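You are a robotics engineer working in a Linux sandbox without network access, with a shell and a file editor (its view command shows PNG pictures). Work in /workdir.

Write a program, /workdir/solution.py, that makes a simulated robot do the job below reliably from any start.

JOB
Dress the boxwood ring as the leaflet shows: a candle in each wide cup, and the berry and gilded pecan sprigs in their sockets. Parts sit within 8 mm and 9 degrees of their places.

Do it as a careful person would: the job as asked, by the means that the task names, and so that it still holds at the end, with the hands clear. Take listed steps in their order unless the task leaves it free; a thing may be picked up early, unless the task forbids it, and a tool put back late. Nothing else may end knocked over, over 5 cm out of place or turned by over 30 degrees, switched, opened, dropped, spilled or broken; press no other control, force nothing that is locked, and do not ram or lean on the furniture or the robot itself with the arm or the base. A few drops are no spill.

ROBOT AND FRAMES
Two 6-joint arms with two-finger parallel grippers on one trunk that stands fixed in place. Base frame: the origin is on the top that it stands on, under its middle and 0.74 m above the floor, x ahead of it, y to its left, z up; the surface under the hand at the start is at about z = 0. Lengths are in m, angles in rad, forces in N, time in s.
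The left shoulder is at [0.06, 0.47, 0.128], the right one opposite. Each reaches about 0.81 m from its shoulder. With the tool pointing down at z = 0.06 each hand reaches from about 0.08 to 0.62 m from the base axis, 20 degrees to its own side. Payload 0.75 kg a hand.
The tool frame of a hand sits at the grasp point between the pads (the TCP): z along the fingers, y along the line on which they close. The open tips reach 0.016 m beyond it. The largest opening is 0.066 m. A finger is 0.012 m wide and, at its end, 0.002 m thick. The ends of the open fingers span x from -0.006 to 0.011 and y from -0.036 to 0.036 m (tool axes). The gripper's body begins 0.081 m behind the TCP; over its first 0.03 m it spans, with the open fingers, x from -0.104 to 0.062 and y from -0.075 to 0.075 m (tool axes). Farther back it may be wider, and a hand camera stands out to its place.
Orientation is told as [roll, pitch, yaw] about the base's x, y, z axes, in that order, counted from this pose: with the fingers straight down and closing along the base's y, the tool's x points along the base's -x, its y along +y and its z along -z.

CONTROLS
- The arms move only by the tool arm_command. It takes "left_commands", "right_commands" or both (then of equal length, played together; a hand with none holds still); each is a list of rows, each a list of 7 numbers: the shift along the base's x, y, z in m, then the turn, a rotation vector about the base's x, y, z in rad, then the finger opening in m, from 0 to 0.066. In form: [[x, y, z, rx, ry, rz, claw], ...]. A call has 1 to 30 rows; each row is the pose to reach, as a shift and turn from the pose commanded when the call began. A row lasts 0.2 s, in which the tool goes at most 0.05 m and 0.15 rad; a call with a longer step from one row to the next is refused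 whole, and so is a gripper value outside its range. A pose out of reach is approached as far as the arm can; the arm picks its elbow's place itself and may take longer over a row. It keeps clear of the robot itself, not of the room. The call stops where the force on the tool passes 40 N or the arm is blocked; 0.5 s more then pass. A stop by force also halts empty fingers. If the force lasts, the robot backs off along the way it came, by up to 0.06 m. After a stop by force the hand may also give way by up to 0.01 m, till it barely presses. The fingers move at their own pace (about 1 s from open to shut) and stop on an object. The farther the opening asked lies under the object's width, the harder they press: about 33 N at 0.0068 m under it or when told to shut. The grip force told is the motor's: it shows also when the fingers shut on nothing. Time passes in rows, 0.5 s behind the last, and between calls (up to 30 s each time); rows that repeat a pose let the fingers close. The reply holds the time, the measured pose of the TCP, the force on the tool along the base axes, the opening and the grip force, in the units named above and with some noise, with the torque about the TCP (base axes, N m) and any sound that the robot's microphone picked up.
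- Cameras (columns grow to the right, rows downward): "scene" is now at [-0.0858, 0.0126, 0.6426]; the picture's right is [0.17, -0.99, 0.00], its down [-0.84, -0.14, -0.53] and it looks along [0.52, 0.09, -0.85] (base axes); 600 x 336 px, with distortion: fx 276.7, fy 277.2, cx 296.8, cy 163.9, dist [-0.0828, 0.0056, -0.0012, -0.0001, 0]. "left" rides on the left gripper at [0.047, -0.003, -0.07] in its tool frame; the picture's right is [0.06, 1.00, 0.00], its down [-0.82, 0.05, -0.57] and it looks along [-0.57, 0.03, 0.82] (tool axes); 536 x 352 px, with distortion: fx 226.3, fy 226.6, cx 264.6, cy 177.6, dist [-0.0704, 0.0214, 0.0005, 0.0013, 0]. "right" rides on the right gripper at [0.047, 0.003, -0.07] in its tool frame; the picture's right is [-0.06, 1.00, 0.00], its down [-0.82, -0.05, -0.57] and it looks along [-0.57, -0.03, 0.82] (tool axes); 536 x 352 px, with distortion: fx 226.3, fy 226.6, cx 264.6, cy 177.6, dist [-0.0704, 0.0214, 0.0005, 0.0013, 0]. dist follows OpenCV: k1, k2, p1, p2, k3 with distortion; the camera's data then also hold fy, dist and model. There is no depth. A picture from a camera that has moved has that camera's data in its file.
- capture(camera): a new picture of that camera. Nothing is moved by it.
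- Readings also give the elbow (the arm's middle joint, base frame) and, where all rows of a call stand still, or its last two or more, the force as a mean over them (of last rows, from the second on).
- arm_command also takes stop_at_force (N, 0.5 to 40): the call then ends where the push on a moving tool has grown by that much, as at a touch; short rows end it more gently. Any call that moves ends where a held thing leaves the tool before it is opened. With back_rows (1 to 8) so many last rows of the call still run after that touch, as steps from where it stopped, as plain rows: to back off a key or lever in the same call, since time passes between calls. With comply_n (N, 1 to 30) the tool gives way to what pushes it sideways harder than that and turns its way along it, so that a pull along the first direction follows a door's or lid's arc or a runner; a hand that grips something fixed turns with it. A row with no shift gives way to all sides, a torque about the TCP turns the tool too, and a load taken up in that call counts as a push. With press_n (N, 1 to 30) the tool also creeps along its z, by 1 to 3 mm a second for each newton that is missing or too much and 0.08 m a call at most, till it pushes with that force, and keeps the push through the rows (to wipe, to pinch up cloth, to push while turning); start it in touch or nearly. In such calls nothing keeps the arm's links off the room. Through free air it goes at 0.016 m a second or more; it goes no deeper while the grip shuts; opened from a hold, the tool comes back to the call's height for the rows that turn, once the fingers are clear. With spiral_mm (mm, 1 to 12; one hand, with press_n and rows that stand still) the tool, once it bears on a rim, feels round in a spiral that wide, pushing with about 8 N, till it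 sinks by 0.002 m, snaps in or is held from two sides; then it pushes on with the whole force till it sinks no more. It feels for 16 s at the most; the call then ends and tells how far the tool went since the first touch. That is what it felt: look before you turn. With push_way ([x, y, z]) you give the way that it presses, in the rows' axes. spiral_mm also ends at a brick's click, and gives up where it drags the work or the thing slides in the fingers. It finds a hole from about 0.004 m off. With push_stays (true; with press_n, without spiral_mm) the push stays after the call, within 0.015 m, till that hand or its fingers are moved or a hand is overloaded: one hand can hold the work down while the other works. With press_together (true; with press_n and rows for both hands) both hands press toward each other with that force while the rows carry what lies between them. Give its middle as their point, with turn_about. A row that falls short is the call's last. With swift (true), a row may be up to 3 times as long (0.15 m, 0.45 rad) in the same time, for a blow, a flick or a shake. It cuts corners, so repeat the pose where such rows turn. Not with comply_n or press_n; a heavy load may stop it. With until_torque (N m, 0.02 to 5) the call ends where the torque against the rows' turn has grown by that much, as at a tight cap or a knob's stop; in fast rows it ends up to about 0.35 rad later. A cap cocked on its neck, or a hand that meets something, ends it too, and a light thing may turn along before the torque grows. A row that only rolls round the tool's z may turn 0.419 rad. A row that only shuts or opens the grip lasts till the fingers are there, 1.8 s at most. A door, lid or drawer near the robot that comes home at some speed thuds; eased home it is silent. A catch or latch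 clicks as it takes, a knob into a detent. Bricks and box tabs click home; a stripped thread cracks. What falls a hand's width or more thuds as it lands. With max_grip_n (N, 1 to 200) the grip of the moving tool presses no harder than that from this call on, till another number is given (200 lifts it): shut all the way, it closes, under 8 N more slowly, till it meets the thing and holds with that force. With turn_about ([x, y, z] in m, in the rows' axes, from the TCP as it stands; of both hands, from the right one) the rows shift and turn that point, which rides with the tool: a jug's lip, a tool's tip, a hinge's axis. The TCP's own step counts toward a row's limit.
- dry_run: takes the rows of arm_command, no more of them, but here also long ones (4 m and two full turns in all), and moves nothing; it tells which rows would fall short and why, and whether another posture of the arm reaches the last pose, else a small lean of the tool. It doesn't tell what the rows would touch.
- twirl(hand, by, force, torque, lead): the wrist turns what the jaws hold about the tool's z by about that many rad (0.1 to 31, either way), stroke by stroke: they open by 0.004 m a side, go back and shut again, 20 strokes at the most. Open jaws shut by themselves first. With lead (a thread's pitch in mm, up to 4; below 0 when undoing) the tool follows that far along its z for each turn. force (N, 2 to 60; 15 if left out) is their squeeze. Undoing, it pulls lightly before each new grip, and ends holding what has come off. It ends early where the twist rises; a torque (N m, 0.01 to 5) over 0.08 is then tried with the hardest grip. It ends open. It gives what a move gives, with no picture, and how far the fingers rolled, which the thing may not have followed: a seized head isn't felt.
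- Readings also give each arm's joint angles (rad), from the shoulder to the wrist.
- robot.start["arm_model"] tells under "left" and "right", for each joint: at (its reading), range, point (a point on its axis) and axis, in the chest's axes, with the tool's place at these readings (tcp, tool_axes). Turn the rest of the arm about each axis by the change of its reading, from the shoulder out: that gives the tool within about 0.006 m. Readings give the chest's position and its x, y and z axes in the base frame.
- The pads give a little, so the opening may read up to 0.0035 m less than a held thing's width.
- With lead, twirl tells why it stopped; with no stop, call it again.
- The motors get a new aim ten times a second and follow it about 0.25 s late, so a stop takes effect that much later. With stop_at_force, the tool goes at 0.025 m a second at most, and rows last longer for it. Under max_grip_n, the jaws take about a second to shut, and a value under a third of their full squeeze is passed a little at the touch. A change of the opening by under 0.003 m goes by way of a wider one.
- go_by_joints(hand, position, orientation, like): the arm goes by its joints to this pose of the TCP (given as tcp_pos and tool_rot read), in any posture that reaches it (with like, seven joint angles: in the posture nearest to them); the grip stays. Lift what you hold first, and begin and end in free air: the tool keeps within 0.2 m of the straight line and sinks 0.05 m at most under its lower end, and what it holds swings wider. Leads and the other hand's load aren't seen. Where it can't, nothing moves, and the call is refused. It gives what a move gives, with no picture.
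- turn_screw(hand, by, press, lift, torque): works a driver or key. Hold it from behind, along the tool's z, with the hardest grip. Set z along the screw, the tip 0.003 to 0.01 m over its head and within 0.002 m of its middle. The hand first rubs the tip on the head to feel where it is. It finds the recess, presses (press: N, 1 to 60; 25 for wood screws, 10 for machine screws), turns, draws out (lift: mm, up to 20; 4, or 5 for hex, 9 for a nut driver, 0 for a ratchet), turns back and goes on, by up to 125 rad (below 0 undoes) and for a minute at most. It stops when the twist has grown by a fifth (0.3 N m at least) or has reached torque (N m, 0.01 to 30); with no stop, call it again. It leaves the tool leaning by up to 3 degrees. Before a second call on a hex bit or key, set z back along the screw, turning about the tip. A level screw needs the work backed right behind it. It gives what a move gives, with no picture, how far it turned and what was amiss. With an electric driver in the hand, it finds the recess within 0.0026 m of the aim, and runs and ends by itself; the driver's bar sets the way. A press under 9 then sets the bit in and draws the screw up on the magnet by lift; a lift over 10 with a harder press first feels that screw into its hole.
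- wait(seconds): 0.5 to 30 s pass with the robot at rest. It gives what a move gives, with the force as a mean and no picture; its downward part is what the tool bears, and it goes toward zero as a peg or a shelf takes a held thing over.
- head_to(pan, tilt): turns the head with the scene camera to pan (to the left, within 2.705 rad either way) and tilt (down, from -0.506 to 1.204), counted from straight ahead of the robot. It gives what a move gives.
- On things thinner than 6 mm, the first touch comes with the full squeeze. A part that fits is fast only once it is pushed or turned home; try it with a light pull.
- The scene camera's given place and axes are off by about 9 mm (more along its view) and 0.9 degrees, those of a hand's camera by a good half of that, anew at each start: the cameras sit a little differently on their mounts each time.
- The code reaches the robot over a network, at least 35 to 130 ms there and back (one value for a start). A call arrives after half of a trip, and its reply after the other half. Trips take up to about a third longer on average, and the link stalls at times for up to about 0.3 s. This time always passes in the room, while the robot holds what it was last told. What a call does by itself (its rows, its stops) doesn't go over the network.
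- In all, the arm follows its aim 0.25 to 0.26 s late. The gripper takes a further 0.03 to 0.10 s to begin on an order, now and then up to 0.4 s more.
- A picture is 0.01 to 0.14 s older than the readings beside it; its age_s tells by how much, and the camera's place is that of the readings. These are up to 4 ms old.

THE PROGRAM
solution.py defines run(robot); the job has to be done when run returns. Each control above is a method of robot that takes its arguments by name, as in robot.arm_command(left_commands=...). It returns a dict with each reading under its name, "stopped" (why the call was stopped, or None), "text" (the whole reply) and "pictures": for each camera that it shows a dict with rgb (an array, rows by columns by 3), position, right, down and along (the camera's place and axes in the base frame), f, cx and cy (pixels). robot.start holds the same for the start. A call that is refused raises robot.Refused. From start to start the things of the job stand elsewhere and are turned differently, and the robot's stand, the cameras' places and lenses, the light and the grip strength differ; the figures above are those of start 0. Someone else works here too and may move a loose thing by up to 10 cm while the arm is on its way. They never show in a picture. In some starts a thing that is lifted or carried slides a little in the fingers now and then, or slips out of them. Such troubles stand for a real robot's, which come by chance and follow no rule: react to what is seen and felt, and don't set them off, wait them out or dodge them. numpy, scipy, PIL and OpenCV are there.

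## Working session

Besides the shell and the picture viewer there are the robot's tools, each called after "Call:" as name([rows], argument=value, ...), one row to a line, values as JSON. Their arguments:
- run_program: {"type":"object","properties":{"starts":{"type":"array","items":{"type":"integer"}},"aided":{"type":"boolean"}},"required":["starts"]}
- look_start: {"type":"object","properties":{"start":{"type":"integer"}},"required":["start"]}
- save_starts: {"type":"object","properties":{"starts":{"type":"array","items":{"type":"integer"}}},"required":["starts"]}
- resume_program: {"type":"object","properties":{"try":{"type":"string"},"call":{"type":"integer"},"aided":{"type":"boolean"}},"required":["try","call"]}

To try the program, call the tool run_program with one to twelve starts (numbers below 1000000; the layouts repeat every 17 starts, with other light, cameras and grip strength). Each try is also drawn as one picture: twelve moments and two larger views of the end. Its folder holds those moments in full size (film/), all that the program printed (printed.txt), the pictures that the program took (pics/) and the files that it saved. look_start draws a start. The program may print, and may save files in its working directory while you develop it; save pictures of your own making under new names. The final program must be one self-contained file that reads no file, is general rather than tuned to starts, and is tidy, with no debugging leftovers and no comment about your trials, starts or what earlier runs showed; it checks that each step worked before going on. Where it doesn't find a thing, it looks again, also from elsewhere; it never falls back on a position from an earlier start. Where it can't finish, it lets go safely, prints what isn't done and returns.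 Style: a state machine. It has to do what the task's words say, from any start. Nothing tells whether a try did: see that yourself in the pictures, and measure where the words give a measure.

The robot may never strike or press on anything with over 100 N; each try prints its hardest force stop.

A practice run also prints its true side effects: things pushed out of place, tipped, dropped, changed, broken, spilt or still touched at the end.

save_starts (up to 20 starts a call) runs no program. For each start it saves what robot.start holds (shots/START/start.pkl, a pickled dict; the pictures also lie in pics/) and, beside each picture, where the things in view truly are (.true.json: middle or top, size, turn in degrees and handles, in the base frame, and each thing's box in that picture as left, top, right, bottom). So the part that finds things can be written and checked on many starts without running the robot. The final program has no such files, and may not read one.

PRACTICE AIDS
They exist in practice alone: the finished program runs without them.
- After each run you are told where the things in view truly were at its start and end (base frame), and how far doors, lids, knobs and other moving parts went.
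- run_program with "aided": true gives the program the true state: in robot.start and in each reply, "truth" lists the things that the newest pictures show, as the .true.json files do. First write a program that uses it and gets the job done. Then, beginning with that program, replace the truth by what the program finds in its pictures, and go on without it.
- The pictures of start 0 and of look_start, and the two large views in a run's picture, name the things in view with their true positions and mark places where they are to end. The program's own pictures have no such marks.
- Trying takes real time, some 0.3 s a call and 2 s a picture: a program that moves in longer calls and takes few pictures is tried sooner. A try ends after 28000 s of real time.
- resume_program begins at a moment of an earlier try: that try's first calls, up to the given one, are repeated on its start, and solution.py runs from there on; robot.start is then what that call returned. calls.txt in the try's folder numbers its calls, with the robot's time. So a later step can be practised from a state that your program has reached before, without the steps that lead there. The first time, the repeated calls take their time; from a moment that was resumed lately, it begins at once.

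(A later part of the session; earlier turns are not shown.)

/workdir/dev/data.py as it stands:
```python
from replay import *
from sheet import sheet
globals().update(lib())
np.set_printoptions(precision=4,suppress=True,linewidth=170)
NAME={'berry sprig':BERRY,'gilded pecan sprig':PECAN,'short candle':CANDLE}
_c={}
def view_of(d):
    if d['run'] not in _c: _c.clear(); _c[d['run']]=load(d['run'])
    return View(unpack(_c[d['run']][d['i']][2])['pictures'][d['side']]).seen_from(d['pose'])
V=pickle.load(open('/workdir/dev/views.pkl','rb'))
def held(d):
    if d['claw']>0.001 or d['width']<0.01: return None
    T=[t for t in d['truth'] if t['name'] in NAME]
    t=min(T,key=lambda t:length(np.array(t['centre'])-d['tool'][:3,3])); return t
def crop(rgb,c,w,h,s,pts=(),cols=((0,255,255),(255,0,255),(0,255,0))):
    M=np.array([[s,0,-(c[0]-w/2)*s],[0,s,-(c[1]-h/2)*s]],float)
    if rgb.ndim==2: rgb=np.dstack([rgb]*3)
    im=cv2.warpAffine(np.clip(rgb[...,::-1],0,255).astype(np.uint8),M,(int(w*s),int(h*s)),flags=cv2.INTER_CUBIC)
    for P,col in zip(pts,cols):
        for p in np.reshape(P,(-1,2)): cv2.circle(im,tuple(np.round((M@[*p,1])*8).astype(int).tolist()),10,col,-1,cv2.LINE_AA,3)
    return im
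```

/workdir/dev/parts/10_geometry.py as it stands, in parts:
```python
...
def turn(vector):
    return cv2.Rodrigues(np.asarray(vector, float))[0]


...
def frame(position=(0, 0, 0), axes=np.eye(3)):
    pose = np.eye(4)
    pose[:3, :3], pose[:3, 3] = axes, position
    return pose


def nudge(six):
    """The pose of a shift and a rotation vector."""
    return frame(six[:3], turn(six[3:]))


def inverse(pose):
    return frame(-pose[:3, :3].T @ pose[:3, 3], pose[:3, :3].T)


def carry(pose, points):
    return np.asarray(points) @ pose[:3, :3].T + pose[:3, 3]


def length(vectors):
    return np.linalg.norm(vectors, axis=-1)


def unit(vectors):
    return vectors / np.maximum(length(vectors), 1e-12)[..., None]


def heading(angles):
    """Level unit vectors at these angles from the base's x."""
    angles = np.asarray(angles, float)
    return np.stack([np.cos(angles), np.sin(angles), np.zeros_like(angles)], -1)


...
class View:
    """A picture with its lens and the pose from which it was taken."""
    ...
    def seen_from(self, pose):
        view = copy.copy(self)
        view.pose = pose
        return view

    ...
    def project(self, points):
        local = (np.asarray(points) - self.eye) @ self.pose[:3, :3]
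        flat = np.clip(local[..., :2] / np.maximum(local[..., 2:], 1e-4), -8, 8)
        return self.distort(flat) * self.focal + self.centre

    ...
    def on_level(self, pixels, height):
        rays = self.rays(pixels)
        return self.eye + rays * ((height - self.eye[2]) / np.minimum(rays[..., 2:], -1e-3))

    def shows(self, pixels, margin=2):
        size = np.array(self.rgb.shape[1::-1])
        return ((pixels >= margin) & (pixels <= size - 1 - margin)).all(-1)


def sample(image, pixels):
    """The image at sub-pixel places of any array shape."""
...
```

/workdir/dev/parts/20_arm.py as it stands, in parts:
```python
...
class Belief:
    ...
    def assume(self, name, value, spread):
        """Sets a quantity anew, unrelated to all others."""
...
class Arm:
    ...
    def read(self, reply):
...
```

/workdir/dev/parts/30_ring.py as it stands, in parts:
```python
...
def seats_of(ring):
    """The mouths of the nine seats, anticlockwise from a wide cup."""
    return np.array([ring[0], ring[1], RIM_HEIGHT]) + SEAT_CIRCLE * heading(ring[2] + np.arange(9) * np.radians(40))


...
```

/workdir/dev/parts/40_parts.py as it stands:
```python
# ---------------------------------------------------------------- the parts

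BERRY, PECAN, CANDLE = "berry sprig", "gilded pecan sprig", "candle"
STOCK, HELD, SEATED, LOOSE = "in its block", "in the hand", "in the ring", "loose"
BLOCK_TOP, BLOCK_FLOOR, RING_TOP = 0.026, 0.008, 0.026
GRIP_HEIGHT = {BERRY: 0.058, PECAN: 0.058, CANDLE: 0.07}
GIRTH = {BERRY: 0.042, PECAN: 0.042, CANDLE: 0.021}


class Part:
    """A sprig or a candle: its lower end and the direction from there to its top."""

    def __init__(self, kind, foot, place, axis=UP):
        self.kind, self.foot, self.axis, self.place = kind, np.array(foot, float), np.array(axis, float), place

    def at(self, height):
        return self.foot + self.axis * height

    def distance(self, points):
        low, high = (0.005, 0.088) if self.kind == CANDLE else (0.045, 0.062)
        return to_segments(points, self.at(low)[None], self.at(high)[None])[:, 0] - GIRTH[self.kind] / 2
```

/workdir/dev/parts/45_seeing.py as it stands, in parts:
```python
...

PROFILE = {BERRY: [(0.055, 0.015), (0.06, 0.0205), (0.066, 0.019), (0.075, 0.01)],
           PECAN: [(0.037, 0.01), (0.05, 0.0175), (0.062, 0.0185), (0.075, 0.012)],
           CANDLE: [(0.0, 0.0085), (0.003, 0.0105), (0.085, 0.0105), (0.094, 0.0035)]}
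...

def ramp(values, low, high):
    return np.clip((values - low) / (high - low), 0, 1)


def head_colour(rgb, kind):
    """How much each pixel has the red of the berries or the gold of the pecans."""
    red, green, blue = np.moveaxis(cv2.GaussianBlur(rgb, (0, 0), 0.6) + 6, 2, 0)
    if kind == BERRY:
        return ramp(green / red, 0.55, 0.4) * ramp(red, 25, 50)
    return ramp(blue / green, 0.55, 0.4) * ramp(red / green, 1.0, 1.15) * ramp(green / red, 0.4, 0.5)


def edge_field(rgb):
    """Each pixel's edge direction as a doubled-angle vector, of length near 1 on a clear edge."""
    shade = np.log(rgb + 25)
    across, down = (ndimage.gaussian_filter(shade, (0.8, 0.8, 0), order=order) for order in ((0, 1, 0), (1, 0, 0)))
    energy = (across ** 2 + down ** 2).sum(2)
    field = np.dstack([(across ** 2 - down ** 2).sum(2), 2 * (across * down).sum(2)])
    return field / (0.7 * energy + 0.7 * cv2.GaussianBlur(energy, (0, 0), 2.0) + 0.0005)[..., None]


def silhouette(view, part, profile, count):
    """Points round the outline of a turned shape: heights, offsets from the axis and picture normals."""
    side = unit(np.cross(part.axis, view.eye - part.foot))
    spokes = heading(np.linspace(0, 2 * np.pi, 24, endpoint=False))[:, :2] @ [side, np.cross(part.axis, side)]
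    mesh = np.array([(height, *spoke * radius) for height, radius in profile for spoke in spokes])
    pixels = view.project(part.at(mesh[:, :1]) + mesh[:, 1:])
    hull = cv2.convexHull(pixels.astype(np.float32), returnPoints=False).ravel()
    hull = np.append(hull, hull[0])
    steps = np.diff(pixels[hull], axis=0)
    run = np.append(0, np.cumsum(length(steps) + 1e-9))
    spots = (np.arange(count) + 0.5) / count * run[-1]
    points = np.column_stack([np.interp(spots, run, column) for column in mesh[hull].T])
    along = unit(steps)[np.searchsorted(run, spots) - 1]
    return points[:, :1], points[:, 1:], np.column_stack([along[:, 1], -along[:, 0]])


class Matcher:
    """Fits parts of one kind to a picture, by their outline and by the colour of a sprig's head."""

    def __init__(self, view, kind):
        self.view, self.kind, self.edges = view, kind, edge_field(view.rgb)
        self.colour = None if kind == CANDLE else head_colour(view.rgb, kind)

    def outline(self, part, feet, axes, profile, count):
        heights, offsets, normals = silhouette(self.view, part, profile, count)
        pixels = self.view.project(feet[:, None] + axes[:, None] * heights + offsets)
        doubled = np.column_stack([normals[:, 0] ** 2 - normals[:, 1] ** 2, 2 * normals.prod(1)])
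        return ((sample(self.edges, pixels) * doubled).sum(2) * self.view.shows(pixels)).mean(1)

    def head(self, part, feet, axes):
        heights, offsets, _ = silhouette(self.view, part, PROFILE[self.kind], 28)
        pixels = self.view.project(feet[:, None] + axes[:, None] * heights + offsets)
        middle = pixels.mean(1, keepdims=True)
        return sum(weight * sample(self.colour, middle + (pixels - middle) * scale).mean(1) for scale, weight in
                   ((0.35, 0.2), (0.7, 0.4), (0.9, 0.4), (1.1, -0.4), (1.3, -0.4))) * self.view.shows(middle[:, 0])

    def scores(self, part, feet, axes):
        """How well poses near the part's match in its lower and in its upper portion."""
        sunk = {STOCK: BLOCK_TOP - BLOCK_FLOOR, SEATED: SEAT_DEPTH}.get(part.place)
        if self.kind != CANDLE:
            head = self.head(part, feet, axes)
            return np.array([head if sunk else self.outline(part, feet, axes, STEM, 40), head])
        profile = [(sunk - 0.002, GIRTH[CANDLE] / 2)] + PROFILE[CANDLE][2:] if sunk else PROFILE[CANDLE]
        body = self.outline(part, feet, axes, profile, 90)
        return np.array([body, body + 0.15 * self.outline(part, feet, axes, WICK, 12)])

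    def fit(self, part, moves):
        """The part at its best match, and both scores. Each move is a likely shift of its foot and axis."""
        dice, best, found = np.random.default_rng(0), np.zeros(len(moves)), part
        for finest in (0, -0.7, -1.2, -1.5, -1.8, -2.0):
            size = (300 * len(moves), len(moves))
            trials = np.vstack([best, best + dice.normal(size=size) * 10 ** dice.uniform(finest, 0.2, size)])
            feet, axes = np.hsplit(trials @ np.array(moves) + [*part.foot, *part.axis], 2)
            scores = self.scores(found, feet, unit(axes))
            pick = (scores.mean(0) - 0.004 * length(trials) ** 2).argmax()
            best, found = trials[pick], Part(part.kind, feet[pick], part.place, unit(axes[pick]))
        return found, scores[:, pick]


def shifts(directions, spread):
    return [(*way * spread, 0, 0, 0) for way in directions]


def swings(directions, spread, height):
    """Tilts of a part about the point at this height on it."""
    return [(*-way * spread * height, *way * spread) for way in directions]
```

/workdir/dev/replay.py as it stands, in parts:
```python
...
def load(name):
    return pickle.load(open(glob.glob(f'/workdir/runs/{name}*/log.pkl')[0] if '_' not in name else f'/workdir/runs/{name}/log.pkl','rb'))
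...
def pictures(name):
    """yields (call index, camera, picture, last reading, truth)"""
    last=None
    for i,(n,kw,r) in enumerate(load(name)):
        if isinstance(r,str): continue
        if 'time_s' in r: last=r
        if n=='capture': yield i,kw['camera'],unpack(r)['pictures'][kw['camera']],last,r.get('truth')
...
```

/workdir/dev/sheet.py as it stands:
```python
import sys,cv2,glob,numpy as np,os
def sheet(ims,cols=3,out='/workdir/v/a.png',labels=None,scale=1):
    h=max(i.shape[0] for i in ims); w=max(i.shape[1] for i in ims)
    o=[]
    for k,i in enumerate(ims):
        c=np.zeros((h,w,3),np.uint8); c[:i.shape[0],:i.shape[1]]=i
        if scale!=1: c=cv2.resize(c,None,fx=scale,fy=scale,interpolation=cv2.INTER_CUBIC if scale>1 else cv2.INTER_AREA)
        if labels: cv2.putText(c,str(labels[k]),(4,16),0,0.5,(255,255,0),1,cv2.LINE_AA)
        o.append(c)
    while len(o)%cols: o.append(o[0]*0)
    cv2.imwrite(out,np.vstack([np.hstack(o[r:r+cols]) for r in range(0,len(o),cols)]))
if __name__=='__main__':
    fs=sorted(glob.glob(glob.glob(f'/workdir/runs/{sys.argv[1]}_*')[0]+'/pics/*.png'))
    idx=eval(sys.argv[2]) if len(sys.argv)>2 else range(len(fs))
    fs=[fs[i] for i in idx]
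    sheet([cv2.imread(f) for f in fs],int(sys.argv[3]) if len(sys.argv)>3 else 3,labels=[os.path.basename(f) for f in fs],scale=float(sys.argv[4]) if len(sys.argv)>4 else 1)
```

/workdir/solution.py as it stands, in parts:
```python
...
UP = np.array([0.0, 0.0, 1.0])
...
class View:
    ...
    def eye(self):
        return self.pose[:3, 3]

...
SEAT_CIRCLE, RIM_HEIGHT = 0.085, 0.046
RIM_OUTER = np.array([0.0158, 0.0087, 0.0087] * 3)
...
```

View /workdir/v/a.png

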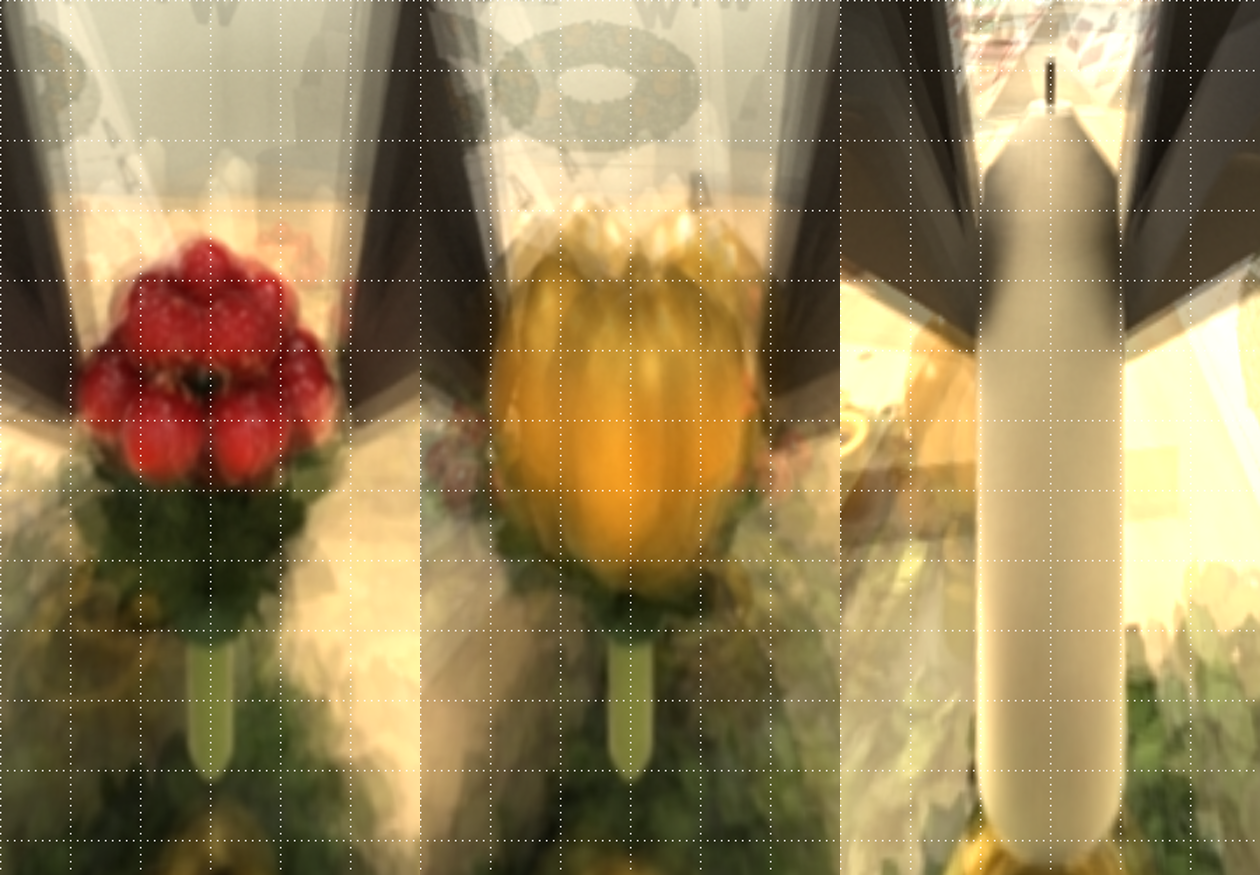

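```bash
cd /workdir/dev; python3 - <<'E'
s=open('parts/45_seeing.py').read()
a=s.index('PROFILE = '); b=s.index('def ramp')
s=s[:a]+'''PROFILE = {BERRY: [(0.052, 0.0146), (0.06, 0.0176), (0.0705, 0.009)],
           PECAN: [(0.036, 0.0096), (0.0495, 0.0174), (0.062, 0.0194), (0.073, 0.013)],
           CANDLE: [(0.0, 0.0085), (0.003, 0.0105), (0.084, 0.0104), (0.094, 0.0037)]}
STEM = [(0.0, 0.0012), (0.0038, 0.0032), (0.018, 0.0032)]
WICK = [(0.094, 0.0007), (0.1015, 0.0007)]


'''+s[b:]
s=s.replace('''    shade = np.log(rgb + 25)
    across''','''    shade = np.log(rgb + 25) @ np.float32([(0.5, 2, 0.7), (0.5, -2, 0.7), (0.5, 0, -1.4)])
    across''')
s=s.replace('''        return ((sample(self.edges, pixels) * doubled).sum(2) * self.view.shows(pixels)).mean(1)''','''        weights = np.where(heights[:, 0] < profile[0][0] + 0.004, 2.5, 1.0)
        return ((sample(self.edges, pixels) * doubled).sum(2) * self.view.shows(pixels)) @ weights / weights.sum()''')
s=s.replace("(0, -0.7, -1.2, -1.5, -1.8, -2.0)","(0, -0.7, -1.2, -1.5, -1.8, -2.0, -2.0, -2.0)")
open('parts/45_seeing.py','w').write(s)
E
cat > t6.py <<'E'
from data import *
import sys,time
ims=[]; Z={k:[] for k in NAME.values()}; t0=time.time()
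for k,d in enumerate(V):
    t=held(d)
    if t and held(V[k-1]) and not held(V[k-2]) and d['run'][:3]=='011' and d['good']:
      kind=NAME[t['name']]; s0=f"{d['run'][9:]:2s} {d['i']:3d} {kind[0]}"; out=[]; cr=[]
      for j in range(3):
        e=V[k+j]
        if not held(e): break
        v=view_of(e).seen_from(d['pose']); h=GRIP_HEIGHT[kind]
        foot=t['centre']-UP*(0.047 if kind==CANDLE else 0.038)
        fw=unit((foot-v.eye)*[1,1,0]); F=np.array([fw,np.cross(UP,fw),UP]); top=0.09 if kind==CANDLE else h
        moves=swings(F[:2],0.06,top)+swings(F[:2],0.04,0)+[(*(foot-v.eye)*0.02/1,*(foot+UP*top-v.eye)/((foot+UP*top-v.eye)[2])*(foot-v.eye)[2]*0.02/top-(foot-v.eye)*0.02/top)]
        p,s=Matcher(v,kind).fit(Part(kind,foot,HELD),moves)
        out.append([*v.project(p.foot),*F@(p.foot-foot)*1e3,*np.degrees(F@p.axis)[:2],*s])
        s0+=' |'+' '.join(f'{x:5.1f}' for x in out[-1][2:7])+f' {s[0]:.2f} {s[1]:.2f}'
        pts=[]
        for prof in ([PROFILE[kind],STEM] if kind!=CANDLE else [PROFILE[kind],WICK]):
            hh,o,n=silhouette(v,p,prof,50 if prof is PROFILE[kind] else 14); pts.append(v.project(p.at(hh)+o))
        cr.append(crop(v.rgb,v.project(foot+UP*0.01),70,80,3,pts))
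      out=np.array(out); Z[kind].append(out[0,2:]); dev=np.abs(out[:,:2]-out[0,:2]).max()
      if dev>1.5: print(s0,round(dev,1)); ims+=cr
for k in Z: print(k,len(Z[k]),np.mean(Z[k],0).round(2),np.std(Z[k],0).round(2),np.min(Z[k],0)[-2:])
print(time.time()-t0)
sheet(ims,9)
E
python3 t6.py
```

```text
0   29 b | -0.5   3.3   0.1  -0.1   0.4 0.59 0.77 | -1.8   3.2   1.2   0.8   1.2 0.57 0.84 | -8.5   2.1   2.2   5.3   2.3 0.40 0.84 11.4
1   51 b |  1.1   1.1  -1.7   0.1  -2.4 0.65 0.88 | -0.7   1.2  -0.5  -0.0  -2.7 0.74 0.86 |  0.2   1.3  -0.7  -0.6  -2.9 0.58 0.85 1.5
2   29 b |  0.7  -8.1  -1.7   0.7   6.3 0.65 0.85 |  2.6  -0.2  -0.6  -3.0  -0.5 0.34 0.81 |  0.0  -8.0  -1.1   0.6   6.8 0.57 0.84 16.3
2   53 b | -0.1  -9.0  -2.0   1.3   7.4 0.58 0.84 | -0.9  -9.0  -1.2   1.4   7.2 0.72 0.82 | -8.1  -1.8  -0.8   7.3   0.3 0.40 0.83 15.7
2   84 b |  6.8  -4.0  -5.1   0.1   3.2 0.62 0.86 |  6.3  -2.4  -2.3   0.2   2.2 0.62 0.75 |  8.2  -2.4  -4.3   0.8   1.9 0.65 0.83 3.1
2  210 c |  0.0  -0.7  -0.7   1.1   0.3 0.63 0.70 |  0.3  -0.8  -0.9  -0.1   0.3 0.70 0.76 | -1.0   1.3  -1.0  -0.9  -1.5 0.78 0.87 4.1
3   28 b |  2.0   0.1  -2.4  -0.9  -0.7 0.64 0.83 |  3.8   0.2  -1.8  -1.8  -0.6 0.33 0.82 |  2.2   0.2  -1.8  -0.2  -0.6 0.35 0.82 3.8
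3  138 g | -1.7  -0.7  -0.1  -1.6  -0.7 0.49 0.82 | -3.7  -0.2  -0.9   5.6  -1.9 0.60 0.78 | -3.6  -0.4   0.5   2.1   0.3 0.54 0.70 4.6
3  210 c |  9.7   3.2   0.8 -11.6  -1.5 0.49 0.54 | -2.0   1.3  -1.2   3.0   0.6 0.54 0.64 | -8.2   1.0  -2.9  13.3   1.0 0.61 0.73 36.7
3  243 c |  1.5   1.4  -1.8   0.5  -0.3 0.67 0.75 |  1.2   1.4  -1.8   0.3  -0.3 0.74 0.80 | -7.6   1.0  -1.1  10.1   0.0 0.64 0.74 16.6
berry sprig 17 [ 0.63 -0.82 -1.69  0.64  1.08  0.62  0.83] [1.88 3.49 1.17 0.91 2.81 0.04 0.03] [0.5598 0.773 ]
gilded pecan sprig 18 [ 0.05 -0.48 -0.66 -0.41  0.3   0.59  0.8 ] [2.07 2.26 1.01 1.39 2.32 0.05 0.02] [0.4882 0.76  ]
candle 9 [ 1.23  0.69 -0.5  -0.85 -0.36  0.66  0.74] [3.07 1.35 0.67 3.83 1.18 0.08 0.1 ] [0.4866 0.5374]
18.151098251342773
```

View /workdir/v/a.png

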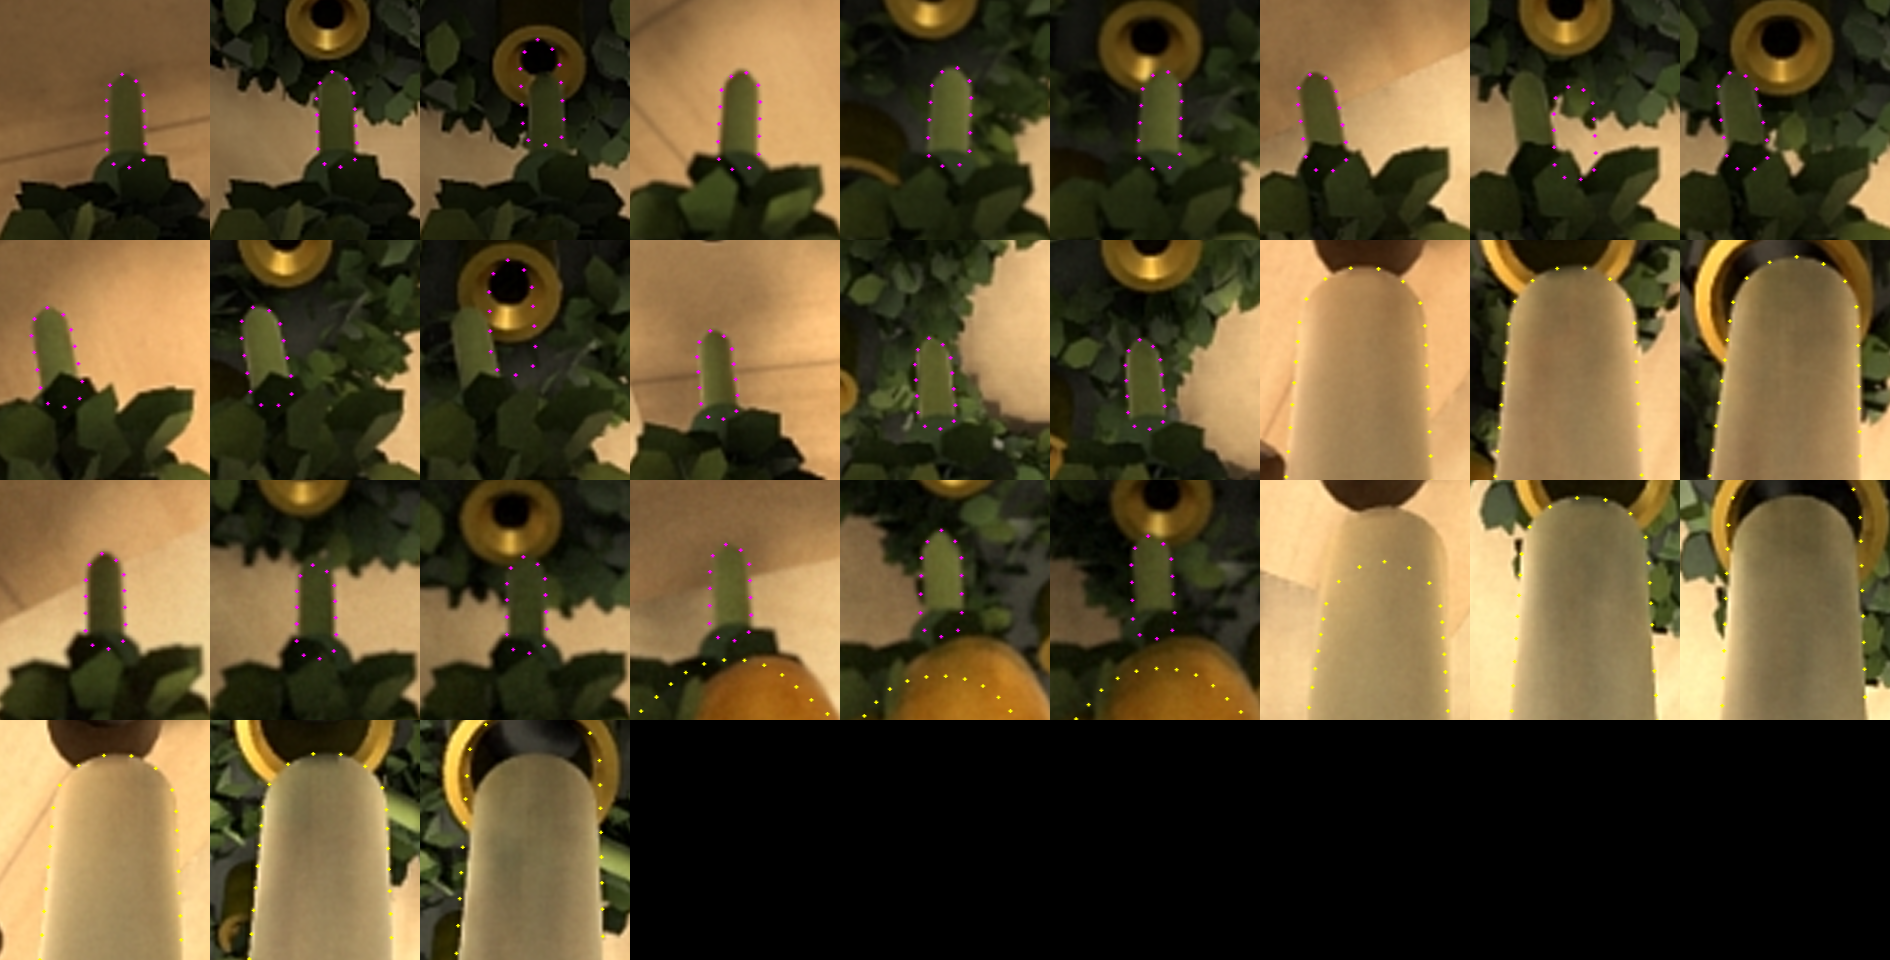

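```bash
cd /workdir/dev; python3 - <<'E'
s=open('parts/45_seeing.py').read()
a=s.index('def head_colour'); b=s.index('def silhouette')
s=s[:a]+'''def paleness(rgb):
    """How much whiter than the table each bright pixel is."""
    red, _, blue = np.moveaxis(cv2.GaussianBlur(rgb, (0, 0), 0.6) + 6, 2, 0)
    wood = (red > 1.25 * blue) & (red > 70)
    if not wood.any():
        return np.zeros_like(red)
    return np.log(blue / red / np.median((blue / red)[wood])) * ramp(red / np.median(red[wood]), 0.45, 0.6)


def colour_of(rgb, kind):
    """How much each pixel has the red of the berries, the gold of the pecans or the ivory of the candles."""
    red, green, blue = np.moveaxis(cv2.GaussianBlur(rgb, (0, 0), 0.6) + 6, 2, 0)
    if kind == BERRY:
        return ramp(green / red, 0.55, 0.4) * ramp(red, 25, 50)
    if kind == PECAN:
        return ramp(blue / green, 0.55, 0.4) * ramp(red / green, 1.0, 1.15) * ramp(green / red, 0.4, 0.5)
    return ramp(paleness(rgb), 0.04, 0.18)


def shades(rgb):
    """Brightness and two hues, on a scale where a step is the same in light and in shadow."""
    return np.log(rgb + 25) @ np.float32([(0.5, 2, 0.7), (0.5, -2, 0.7), (0.5, 0, -1.4)])


def edge_field(shade):
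    """Each pixel's edge direction as a doubled-angle vector, of length near 1 on a clear edge."""
    across, down = (ndimage.gaussian_filter(shade, (0.8, 0.8, 0), order=order) for order in ((0, 1, 0), (1, 0, 0)))
    energy = (across ** 2 + down ** 2).sum(2)
    field = np.dstack([(across ** 2 - down ** 2).sum(2), 2 * (across * down).sum(2)])
    return field / (0.7 * energy + 0.7 * cv2.GaussianBlur(energy, (0, 0), 2.0) + 0.0005)[..., None]


'''+s[b:]
a=s.index('class Matcher'); b=s.index('def shifts')
s=s[:a]+'''class Matcher:
    """Fits parts of one kind to a picture, by their outline and by the colour of a sprig's head."""

    def __init__(self, view, kind):
        self.view, self.kind, self.colour = view, kind, colour_of(view.rgb, kind)
        self.shade = shades(view.rgb)
        self.edges = edge_field(self.shade)

    def outline(self, part, feet, axes, profile, count):
        heights, offsets, normals = silhouette(self.view, part, profile, count)
        pixels = self.view.project(feet[:, None] + axes[:, None] * heights + offsets)
        doubled = np.column_stack([normals[:, 0] ** 2 - normals[:, 1] ** 2, 2 * normals.prod(1)])
        weights = np.where(heights[:, 0] < profile[0][0] + 0.004, 2.5, 1.0)
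        return ((sample(self.edges, pixels) * doubled).sum(2) * self.view.shows(pixels)) @ weights / weights.sum()

    def unevenness(self, feet, axes, heights):
        shade = sample(self.shade, self.view.project(feet[:, None] + axes[:, None] * heights[:, None]))
        return ramp(length(np.diff(shade, axis=1)).max(1), 0.2, 0.6)

    def head(self, part, feet, axes):
        heights, offsets, _ = silhouette(self.view, part, PROFILE[self.kind], 28)
        pixels = self.view.project(feet[:, None] + axes[:, None] * heights + offsets)
        middle = pixels.mean(1, keepdims=True)
        return sum(weight * sample(self.colour, middle + (pixels - middle) * scale).mean(1) for scale, weight in
                   ((0.35, 0.2), (0.7, 0.4), (0.9, 0.4), (1.1, -0.4), (1.3, -0.4))) * self.view.shows(middle[:, 0])

    def scores(self, part, feet, axes):
        """How well poses near the part's match in its lower and in its upper portion."""
        sunk = {STOCK: BLOCK_TOP - BLOCK_FLOOR, SEATED: SEAT_DEPTH}.get(part.place)
        if self.kind == CANDLE:
            if sunk:
                body = self.outline(part, feet, axes, [(sunk, GIRTH[CANDLE] / 2)] + PROFILE[CANDLE][2:], 90)
            else:
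                body = (self.outline(part, feet, axes, PROFILE[CANDLE], 90)
                        - 0.2 * self.unevenness(feet, axes, np.linspace(0.002, 0.03, 8)))
            return np.array([body, body + 0.15 * self.outline(part, feet, axes, WICK, 12)])
        head = self.head(part, feet, axes)
        if sunk:
            return np.array([head, head])
        return np.array([self.outline(part, feet, axes, STEM, 40)
                         - 0.2 * self.unevenness(feet, axes, np.linspace(0.002, 0.014, 5)), head])

    def fit(self, part, moves):
        """The part at its best match, and both scores. Each move is a likely shift of its foot and axis."""
        dice, best, found = np.random.default_rng(0), np.zeros(len(moves)), part
        size = (250 * len(moves), len(moves))
        steps = dice.normal(size=size) * 1.5
        for _ in range(8):
            trials = np.vstack([best, best + steps])
            feet, axes = np.hsplit(trials @ np.array(moves) + [*part.foot, *part.axis], 2)
            scores = self.scores(found, feet, unit(axes))
            pick = (scores.mean(0) - 0.006 * length(trials) ** 2).argmax()
            best, found = trials[pick], Part(part.kind, feet[pick], part.place, unit(axes[pick]))
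            steps = dice.normal(size=size) * (dice.random(size) < 0.45) * 10 ** dice.uniform(-1.3, 0.4, (size[0], 1))
        return found, scores[:, pick]

    def blobs(self, height):
        """Spots at this height where a patch of the kind's colour stands out."""
        size = 0.4 * GIRTH[self.kind] * self.view.focal[0] / self.view.eye[2]
        patch = cv2.GaussianBlur(self.colour, (0, 0), 0.7 * size) - cv2.GaussianBlur(self.colour, (0, 0), 2 * size)
        peaks = (patch == ndimage.maximum_filter(patch, int(2 * size) | 1)) & (patch > 0.17)
        return self.view.on_level(np.argwhere(peaks)[:, ::-1], height)


'''+s[b:]
open('parts/45_seeing.py','w').write(s)
E
cat > parts/47_survey.py <<'E'
# ---------------------------------------------------------------- the view from the head

class Head:
    """The scene camera and its calibration."""

    def __init__(self, robot, belief):
        self.robot, self.belief, self.slots, self.told = robot, belief, ["scene mount"], frame()
        belief.assume(self.slots[0], 0, [0.007, 0.007, 0.012] + [0.012] * 3)

    def camera(self, belief=None):
        return self.told @ nudge((belief or self.belief)[self.slots[0]])

    def look(self):
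        view = View(self.robot.capture(camera="scene")["pictures"]["scene"])
        self.told = view.pose
        return view.seen_from(self.camera())


def level_grid(xs, ys, height):
    return np.stack(np.broadcast_arrays(xs[:, None], ys, height), -1)


def find_leaflet(view):
    """The middle and the turn of the leaflet's lower front edge, or None."""
    white = ramp(paleness(view.rgb), 0.2, 0.35)
    middles = level_grid(np.arange(0.25, 0.63, 0.005), np.arange(-0.24, 0.25, 0.02), 0.0).reshape(-1, 3)
    best = (0.35, None)
    for yaw in np.arange(-0.45, 0.46, 0.03):
        edge = middles[:, None] + np.linspace(-1, 1, 15)[:, None] * heading(yaw + np.pi / 2) * LEAFLET_HALF
        rise = sum(sense * sample(white, view.project(edge + sense * 0.008 * heading(yaw))) for sense in (1, -1))
        rise = rise.mean(1)
        if rise.max() > best[0]:
            best = (rise.max(), frame(middles[rise.argmax()], turn(UP * yaw)))
    return best[1]


def find_ring(view, seated, yaw):
    """The ring's place, by its foliage, and its turn near a given one, by its seats and their parts; or None."""
    red, green, blue = np.moveaxis(cv2.GaussianBlur(view.rgb, (0, 0), 0.8) + 6, 2, 0)
    dark = ramp(red / np.median(red), 0.7, 0.45) * ramp(green / blue, 1.0, 1.12)
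    colours = {kind: colour_of(view.rgb, kind) for kind in (BERRY, PECAN, CANDLE)}
    cell = 0.002
    grid = level_grid(np.arange(-0.1, 0.62, cell), np.arange(-0.36, 0.36, cell), 0.015)
    radius = cell * length(np.moveaxis(np.mgrid[-70:71, -70:71], 0, -1))
    band = np.abs(radius - SEAT_CIRCLE) < 0.036
    rest = ~band & (radius < 0.14)
    foliage = sample(np.max([dark, colours[BERRY], colours[PECAN]], 0), view.project(grid))
    match = cv2.filter2D(foliage, -1, band / band.sum() - rest / rest.sum())
    if match.max() < 0.5:
        return None
    centre = grid.reshape(-1, 3)[match.argmax(), :2]
    spokes = heading(np.linspace(0, 2 * np.pi, 12, endpoint=False))

    def votes(ring):
        total = 0
        for seat, mouth in enumerate(seats_of(ring)):
            kind, rise, reach = (KIND_AT[seat], 0.04, 0.01) if seat in seated else (PECAN, -0.003, RIM_OUTER[seat])
            total += reach * sample(colours[kind], view.project(mouth + UP * rise + 0.85 * reach * spokes)).sum()
        return total

    return max((np.array([*centre, yaw + change]) for change in np.radians(np.arange(-60, 60))), key=votes)


def find_standing(view, kind, count, allowed):
    """The best matches for so many parts that stand in a block."""
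    matcher, fits = Matcher(view, kind), []
    for spot in matcher.blobs(BLOCK_FLOOR + GRIP_HEIGHT[kind]):
        part = Part(kind, spot - UP * GRIP_HEIGHT[kind], STOCK)
        if allowed(part.foot):
            fits.append(matcher.fit(part, shifts(LEVEL, 0.006)))
    found = []
    for part, scores in sorted(fits, key=lambda fit: -fit[1].mean()):
        if scores.mean() > 0.42 and all(length(part.foot - other.foot) > 0.04 for other in found):
            found.append(part)
    return found[:count]


E
python3 - <<'E'
s=open('/workdir/dev/parts/40_parts.py').read()
s=s.replace('STOCK, HELD,','KIND_AT = [CANDLE, BERRY, PECAN] * 3\nSTOCK, HELD,').replace('GRIP_HEIGHT =','LEAFLET_HALF, LEAFLET_TOP = 0.21, 0.265\nGRIP_HEIGHT =')
open('/workdir/dev/parts/40_parts.py','w').write(s)
E
cat > t8.py <<'E'
from data import *
import time,os,sys
def scenes():
    for s in range(17):
        import json
        st=pickle.load(open(f'/workdir/shots/{s}/start.pkl','rb')); yield f's{s}',st['pictures']['scene'],json.load(open(f'/workdir/shots/{s}/pics/000_scene.true.json'))['things']
    for f in sorted(glob.glob('/workdir/runs/011*')):
        P=[p for p in pictures(os.path.basename(f)) if p[1]=='scene']
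        for p in P[::5]: yield f'{f[-2:]}_{p[0]}',p[2],p[4]
for nm,pic,T in scenes():
    v=View(pic); t0=time.time(); D={t['name']:t for t in T}; t=D['boxwood ring']; true=np.array([*t['centre'][:2],np.radians(t['yaw']+90)])
    seated=[s for s,m in enumerate(seats_of(true)) if any(x['name'] in NAME and length(np.array(x['centre'])-m-UP*0.022)<0.01 for x in T)]
    ring=find_ring(v,seated,0); e=ring-true; v.pose[:2,3]-=e[:2]
    lf=find_leaflet(v); t=D['candle ring leaflet']; s=f'{nm:7s} {len(seated)} {(e*[1e3,1e3,57]).round()} '
    s+='none' if lf is None else f"{(carry(inverse(lf),t['centre'])[:2]*1e3).round()} {np.degrees(np.arctan2(lf[1,0],lf[0,0]))-t['yaw']-90:.0f}"
    for kind in (BERRY,PECAN,CANDLE):
        M=Matcher(v,kind); tr=np.array([x['centre'][:2] for x in T if NAME.get(x['name'])==kind]+[[9,9]]); good=[];bad=[0];err=[0]
        for spot in M.blobs(0.008+GRIP_HEIGHT[kind]):
            if length(spot[:2]-true[:2])>0.135 and abs(spot[1])<0.53 and 0<spot[0]<0.58:
                p,sc=M.fit(Part(kind,spot-UP*GRIP_HEIGHT[kind],STOCK),shifts(LEVEL,0.006)); d=length(tr-p.foot[:2]).min()
                if d<0.025: good.append(sc.mean()); err.append(d)
                else: bad.append(sc.mean())
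        n=sum(NAME.get(x['name'])==kind and abs(x['foot_top_z'][0]-0.008)<0.002 for x in T)
        s+=f' | {len(good)}/{n} {min(good+[1]):.2f} {max(bad):.2f} {max(err)*1e3:.0f}'
    print(s,f'{time.time()-t0:.1f}s')
E
python3 t6.py; python3 t8.py
```

```text
1   51 b |  0.9   1.1  -1.4  -0.1  -2.4 0.64 0.88 | -0.6   1.3  -0.7   0.2  -2.8 0.73 0.86 |  0.1   1.3  -0.6  -0.6  -2.9 0.57 0.85 1.6
2   84 b |  6.2  -4.0  -4.5   0.2   3.5 0.61 0.84 |  6.1  -2.4  -2.0  -0.1   2.2 0.62 0.75 |  8.2  -2.5  -4.3   0.7   1.9 0.65 0.83 3.1
2  210 c |  0.0  -0.8  -0.6   1.1   0.4 0.63 0.70 |  0.1  -0.9  -0.9   0.0   0.4 0.68 0.75 | -0.9   1.4  -1.1  -0.8  -1.5 0.78 0.87 4.4
3   28 b |  0.5   0.0  -0.7   0.3  -0.3 0.60 0.84 |  3.9   0.2  -1.8  -1.9  -0.6 0.33 0.82 |  1.5   0.3  -0.8  -0.5  -0.8 0.36 0.80 4.2
3  138 g | -1.8  -0.7   0.1  -1.4  -0.7 0.49 0.83 | -3.7  -0.2  -0.9   6.0  -1.8 0.60 0.78 | -3.6  -0.4   0.4   1.8   0.4 0.55 0.70 4.8
3  210 c |  9.2   3.3   0.0  -9.9  -1.5 0.47 0.53 | -1.1   1.3  -2.9   2.3   0.6 0.63 0.76 | -1.1   1.2  -3.2   2.0   0.6 0.74 0.85 21.6
berry sprig 17 [ 0.26 -0.83 -1.18  0.55  1.26  0.61  0.84] [1.99 3.48 1.45 0.82 2.88 0.04 0.03] [0.5144 0.7694]
gilded pecan sprig 18 [ 0.09 -0.47 -0.73 -0.03  0.32  0.6   0.8 ] [1.91 2.29 0.95 1.59 2.32 0.05 0.03] [0.4929 0.7364]
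candle 9 [ 1.2   0.71 -0.57 -0.72 -0.37  0.66  0.74] [2.88 1.36 0.54 3.27 1.19 0.09 0.09] [0.4739 0.5342]
16.687734603881836
s0      0 [-12.  12.  -2.] [86. -1.] 1 | 3/3 0.77 0.00 5 | 3/3 0.76 0.00 2 | 3/3 0.33 0.44 6 1.6s
s1      0 [11. -4.  3.] [79.  0.] 2 | 3/3 0.87 0.00 15 | 3/3 0.74 0.00 11 | 3/3 0.61 0.44 12 1.4s
s2      0 [-10.   6.  -3.] [89. 13.] -0 | 3/3 0.89 0.00 1 | 3/3 0.74 0.00 2 | 3/3 0.65 0.43 4 1.3s
s3      0 [-2. -3. -4.] [88. 23.] -2 | 3/3 0.88 0.00 8 | 3/3 0.80 0.00 7 | 3/3 0.42 0.38 9 1.5s
s4      0 [-9.  6.  4.] [88.  5.] 2 | 3/3 0.85 0.00 7 | 3/3 0.72 0.00 6 | 3/3 0.67 0.40 9 1.9s
s5      0 [ 0. 10. -3.] [ 92. -22.] -0 | 3/3 0.75 0.00 5 | 3/3 0.74 0.00 4 | 3/3 0.62 0.42 6 1.6sTraceback (most recent call last):
  File "/workdir/dev/t8.py", line 14, in <module>
    lf=find_leaflet(v); t=D['candle ring leaflet']; s=f'{nm:7s} {len(seated)} {(e*[1e3,1e3,57]).round()} '
                          ~^^^^^^^^^^^^^^^^^^^^^^^
KeyError: 'candle ring leaflet'
```

```bash
cd /workdir/dev; sed -i "s/t=D\['candle ring leaflet'\]/t=D.get('candle ring leaflet',dict(centre=[0,0,0],yaw=-90))/; s/sc.mean())/(sc.mean()+M.head(p,p.foot[None],p.axis[None])[0])\/2)/g" t8.py; python3 t8.py
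```

```text
s0      0 [-12.  12.  -2.] [86. -1.] 1 | 3/3 0.77 0.00 5 | 3/3 0.76 0.00 2 | 3/3 0.24 0.35 6 1.6s
s1      0 [11. -4.  3.] [79.  0.] 2 | 3/3 0.87 0.00 15 | 3/3 0.74 0.00 11 | 3/3 0.52 0.39 12 1.4s
s2      0 [-10.   6.  -3.] [89. 13.] -0 | 3/3 0.89 0.00 1 | 3/3 0.74 0.00 2 | 3/3 0.46 0.43 4 1.4s
s3      0 [-2. -3. -4.] [88. 23.] -2 | 3/3 0.88 0.00 8 | 3/3 0.80 0.00 7 | 3/3 0.30 0.39 9 1.5s
s4      0 [-9.  6.  4.] [88.  5.] 2 | 3/3 0.85 0.00 7 | 3/3 0.72 0.00 6 | 3/3 0.53 0.34 9 2.0s
s5      0 [ 0. 10. -3.] [ 92. -22.] -0 | 3/3 0.75 0.00 5 | 3/3 0.74 0.00 4 | 3/3 0.43 0.48 6 1.6s
s6      0 [-2. -1. -5.] [-469.    4.] -7 | 3/3 0.83 0.00 8 | 3/3 0.71 0.00 7 | 3/3 0.57 0.35 7 1.8s
s7      0 [ 5. 15. -4.] [93. 15.] 1 | 3/3 0.79 0.00 14 | 3/3 0.69 0.00 13 | 3/3 0.41 0.47 7 1.9s
s8      0 [ 2.  9. -2.] [88. -1.] -0 | 3/3 0.84 0.00 4 | 3/3 0.73 0.00 7 | 3/3 0.46 0.48 4 1.6s
s9      0 [-6.  5.  3.] none | 3/3 0.73 0.00 6 | 3/3 0.74 0.00 9 | 1/3 0.35 0.42 14 1.4s
s10     0 [  5. -13.  -2.] [87.  5.] 1 | 3/3 0.88 0.00 6 | 3/3 0.76 0.00 4 | 3/3 0.54 0.46 6 1.8s
s11     0 [ 4.  4. -2.] [-453. -101.] -5 | 3/3 0.69 0.00 14 | 3/3 0.72 0.00 16 | 3/3 0.52 0.46 10 1.5s
s12     0 [-1.  4. -1.] [74.  3.] -1 | 3/3 0.83 0.00 8 | 3/3 0.75 0.00 8 | 3/3 0.44 0.54 17 1.4s
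s13     0 [ 8. 14.  0.] none | 3/3 0.87 0.00 15 | 3/3 0.73 0.00 14 | 2/3 0.35 0.54 16 1.2s
s14     0 [ 5. -1. -3.] [88.  1.] 1 | 3/3 0.82 0.00 1 | 3/3 0.75 0.00 3 | 3/3 0.35 0.44 6 1.4s
s15     0 [-4. -3. -1.] [83.  2.] -1 | 3/3 0.88 0.00 5 | 3/3 0.74 0.00 6 | 3/3 0.32 0.41 5 1.7s
s16     0 [-1.  6. -1.] [83. -0.] -1 | 3/3 0.89 0.00 13 | 3/3 0.73 0.00 12 | 2/3 0.54 0.43 20 2.0s
t0_8    0 [-12.  16.   0.] [86. -1.] 1 | 3/3 0.82 0.00 6 | 3/3 0.75 0.00 3 | 3/3 0.49 0.43 5 1.4s
t0_136  2 [-12.  14.   0.] [86. -1.] 1 | 0/0 1.00 0.00 0 | 2/2 0.74 0.58 4 | 3/3 0.49 0.42 6 1.4s
t0_231  3 [-12.  14.   3.] [86. -1.] 1 | 0/0 1.00 0.00 0 | 1/0 0.58 0.56 10 | 2/2 0.50 0.42 6 1.3s
t1_8    0 [ 5. -4.  1.] [-467.   68.] 3 | 3/3 0.82 0.00 15 | 3/3 0.74 0.00 12 | 3/3 0.49 0.34 9 1.6s
t1_120  4 [ 5. -4.  1.] [-467.   68.] 3 | 0/0 1.00 0.00 0 | 2/2 0.74 0.00 12 | 3/3 0.50 0.34 9 1.5s
t1_267  8 [ 3. -4.  1.] [-467.   68.] 3 | 0/0 1.00 0.00 0 | 0/0 1.00 0.00 0 | 0/0 1.00 0.34 0 1.2s
10_8    0 [  1. -13.   4.] [82.  5.] 1 | 3/3 0.88 0.00 5 | 3/3 0.75 0.00 3 | 3/3 0.50 0.45 6 1.7s
10_120  2 [  1. -13.  -2.] [87.  5.] 1 | 1/1 0.88 0.00 5 | 2/2 0.76 0.00 3 | 3/3 0.50 0.44 6 1.7s
10_273  5 [ -1. -13.   3.] [82.  5.] 2 | 1/1 0.86 0.00 5 | 0/0 1.00 0.00 0 | 1/1 0.54 0.44 4 1.6s
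t2_8    0 [-10.   4.  -2.] [-496.   90.] 3 | 3/3 0.88 0.00 1 | 3/3 0.74 0.00 2 | 3/3 0.50 0.32 4 1.4s
t2_114  1 [-12.   4.  -2.] [-498.   50.] 3 | 1/0 0.47 0.50 21 | 2/2 0.77 0.00 2 | 3/3 0.49 0.43 3 1.3s
t2_249  5 [-12.   4.   1.] [-498.   50.] 3 | 1/0 0.47 0.50 21 | 0/0 1.00 0.00 0 | 0/0 1.00 0.45 0 1.1s
t3_8    0 [-2. -3. -4.] [86.  3.] -2 | 3/3 0.89 0.00 8 | 3/3 0.80 0.00 8 | 3/3 0.46 0.42 3 1.5s
t3_127  2 [-4. -3. -3.] [84. 43.] -2 | 0/0 1.00 0.59 0 | 2/2 0.80 0.00 6 | 3/3 0.46 0.39 5 1.5s
t3_271  6 [-4. -3.  2.] [84. 43.] -2 | 0/0 1.00 0.57 0 | 0/0 1.00 0.00 0 | 0/0 1.00 0.40 0 1.3s
t5_8    0 [-2. 10. -2.] [89. 18.] -0 | 3/3 0.80 0.00 3 | 3/3 0.73 0.00 4 | 3/3 0.49 0.40 4 1.5s
t5_126  4 [-2. 10. -2.] [89. 18.] -0 | 0/0 1.00 0.00 0 | 2/2 0.74 0.00 4 | 3/3 0.49 0.39 4 1.5s
t5_233  6 [-2. 10. -2.] [ 87. -22.] -0 | 0/0 1.00 0.00 0 | 0/0 1.00 0.00 0 | 1/1 0.47 0.40 5 1.4s
```

```bash
cd /workdir/dev; cat > t9.py <<'E'
exec(open('t8.py').read().split('for nm,pic,T in')[0])
ims=[]
for nm,pic,T in scenes():
    if nm not in('s0','s3','s6','s7','s12','s16','t0_8','10_8','t3_8'): continue
    v=View(pic); M=Matcher(v,CANDLE); D={t['name']:t for t in T}; pts=[]; txt=[]
    for spot in M.blobs(0.078):
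        if abs(spot[1])<0.53 and 0<spot[0]<0.58:
            p,sc=M.fit(Part(CANDLE,spot-UP*0.07,STOCK),shifts(LEVEL,0.006)); h,o,n=silhouette(v,p,[(0.018,0.0105)]+PROFILE[CANDLE][2:],14); pts.append(v.project(p.at(h)+o))
    c=v.project(np.array(D['candle block']['centre'])+UP*0.04)
    r,g,b=np.moveaxis(v.rgb,2,0)
    ims+=[crop(v.rgb,c,110,80,2.8,[np.vstack(pts)]),crop(paleness(v.rgb)*400+100,c,110,80,2.8),crop((r/(g+1)-1.1)*700,c,110,80,2.8)]
sheet(ims,6)
E
python3 t9.py
```

```text
(no output)
```

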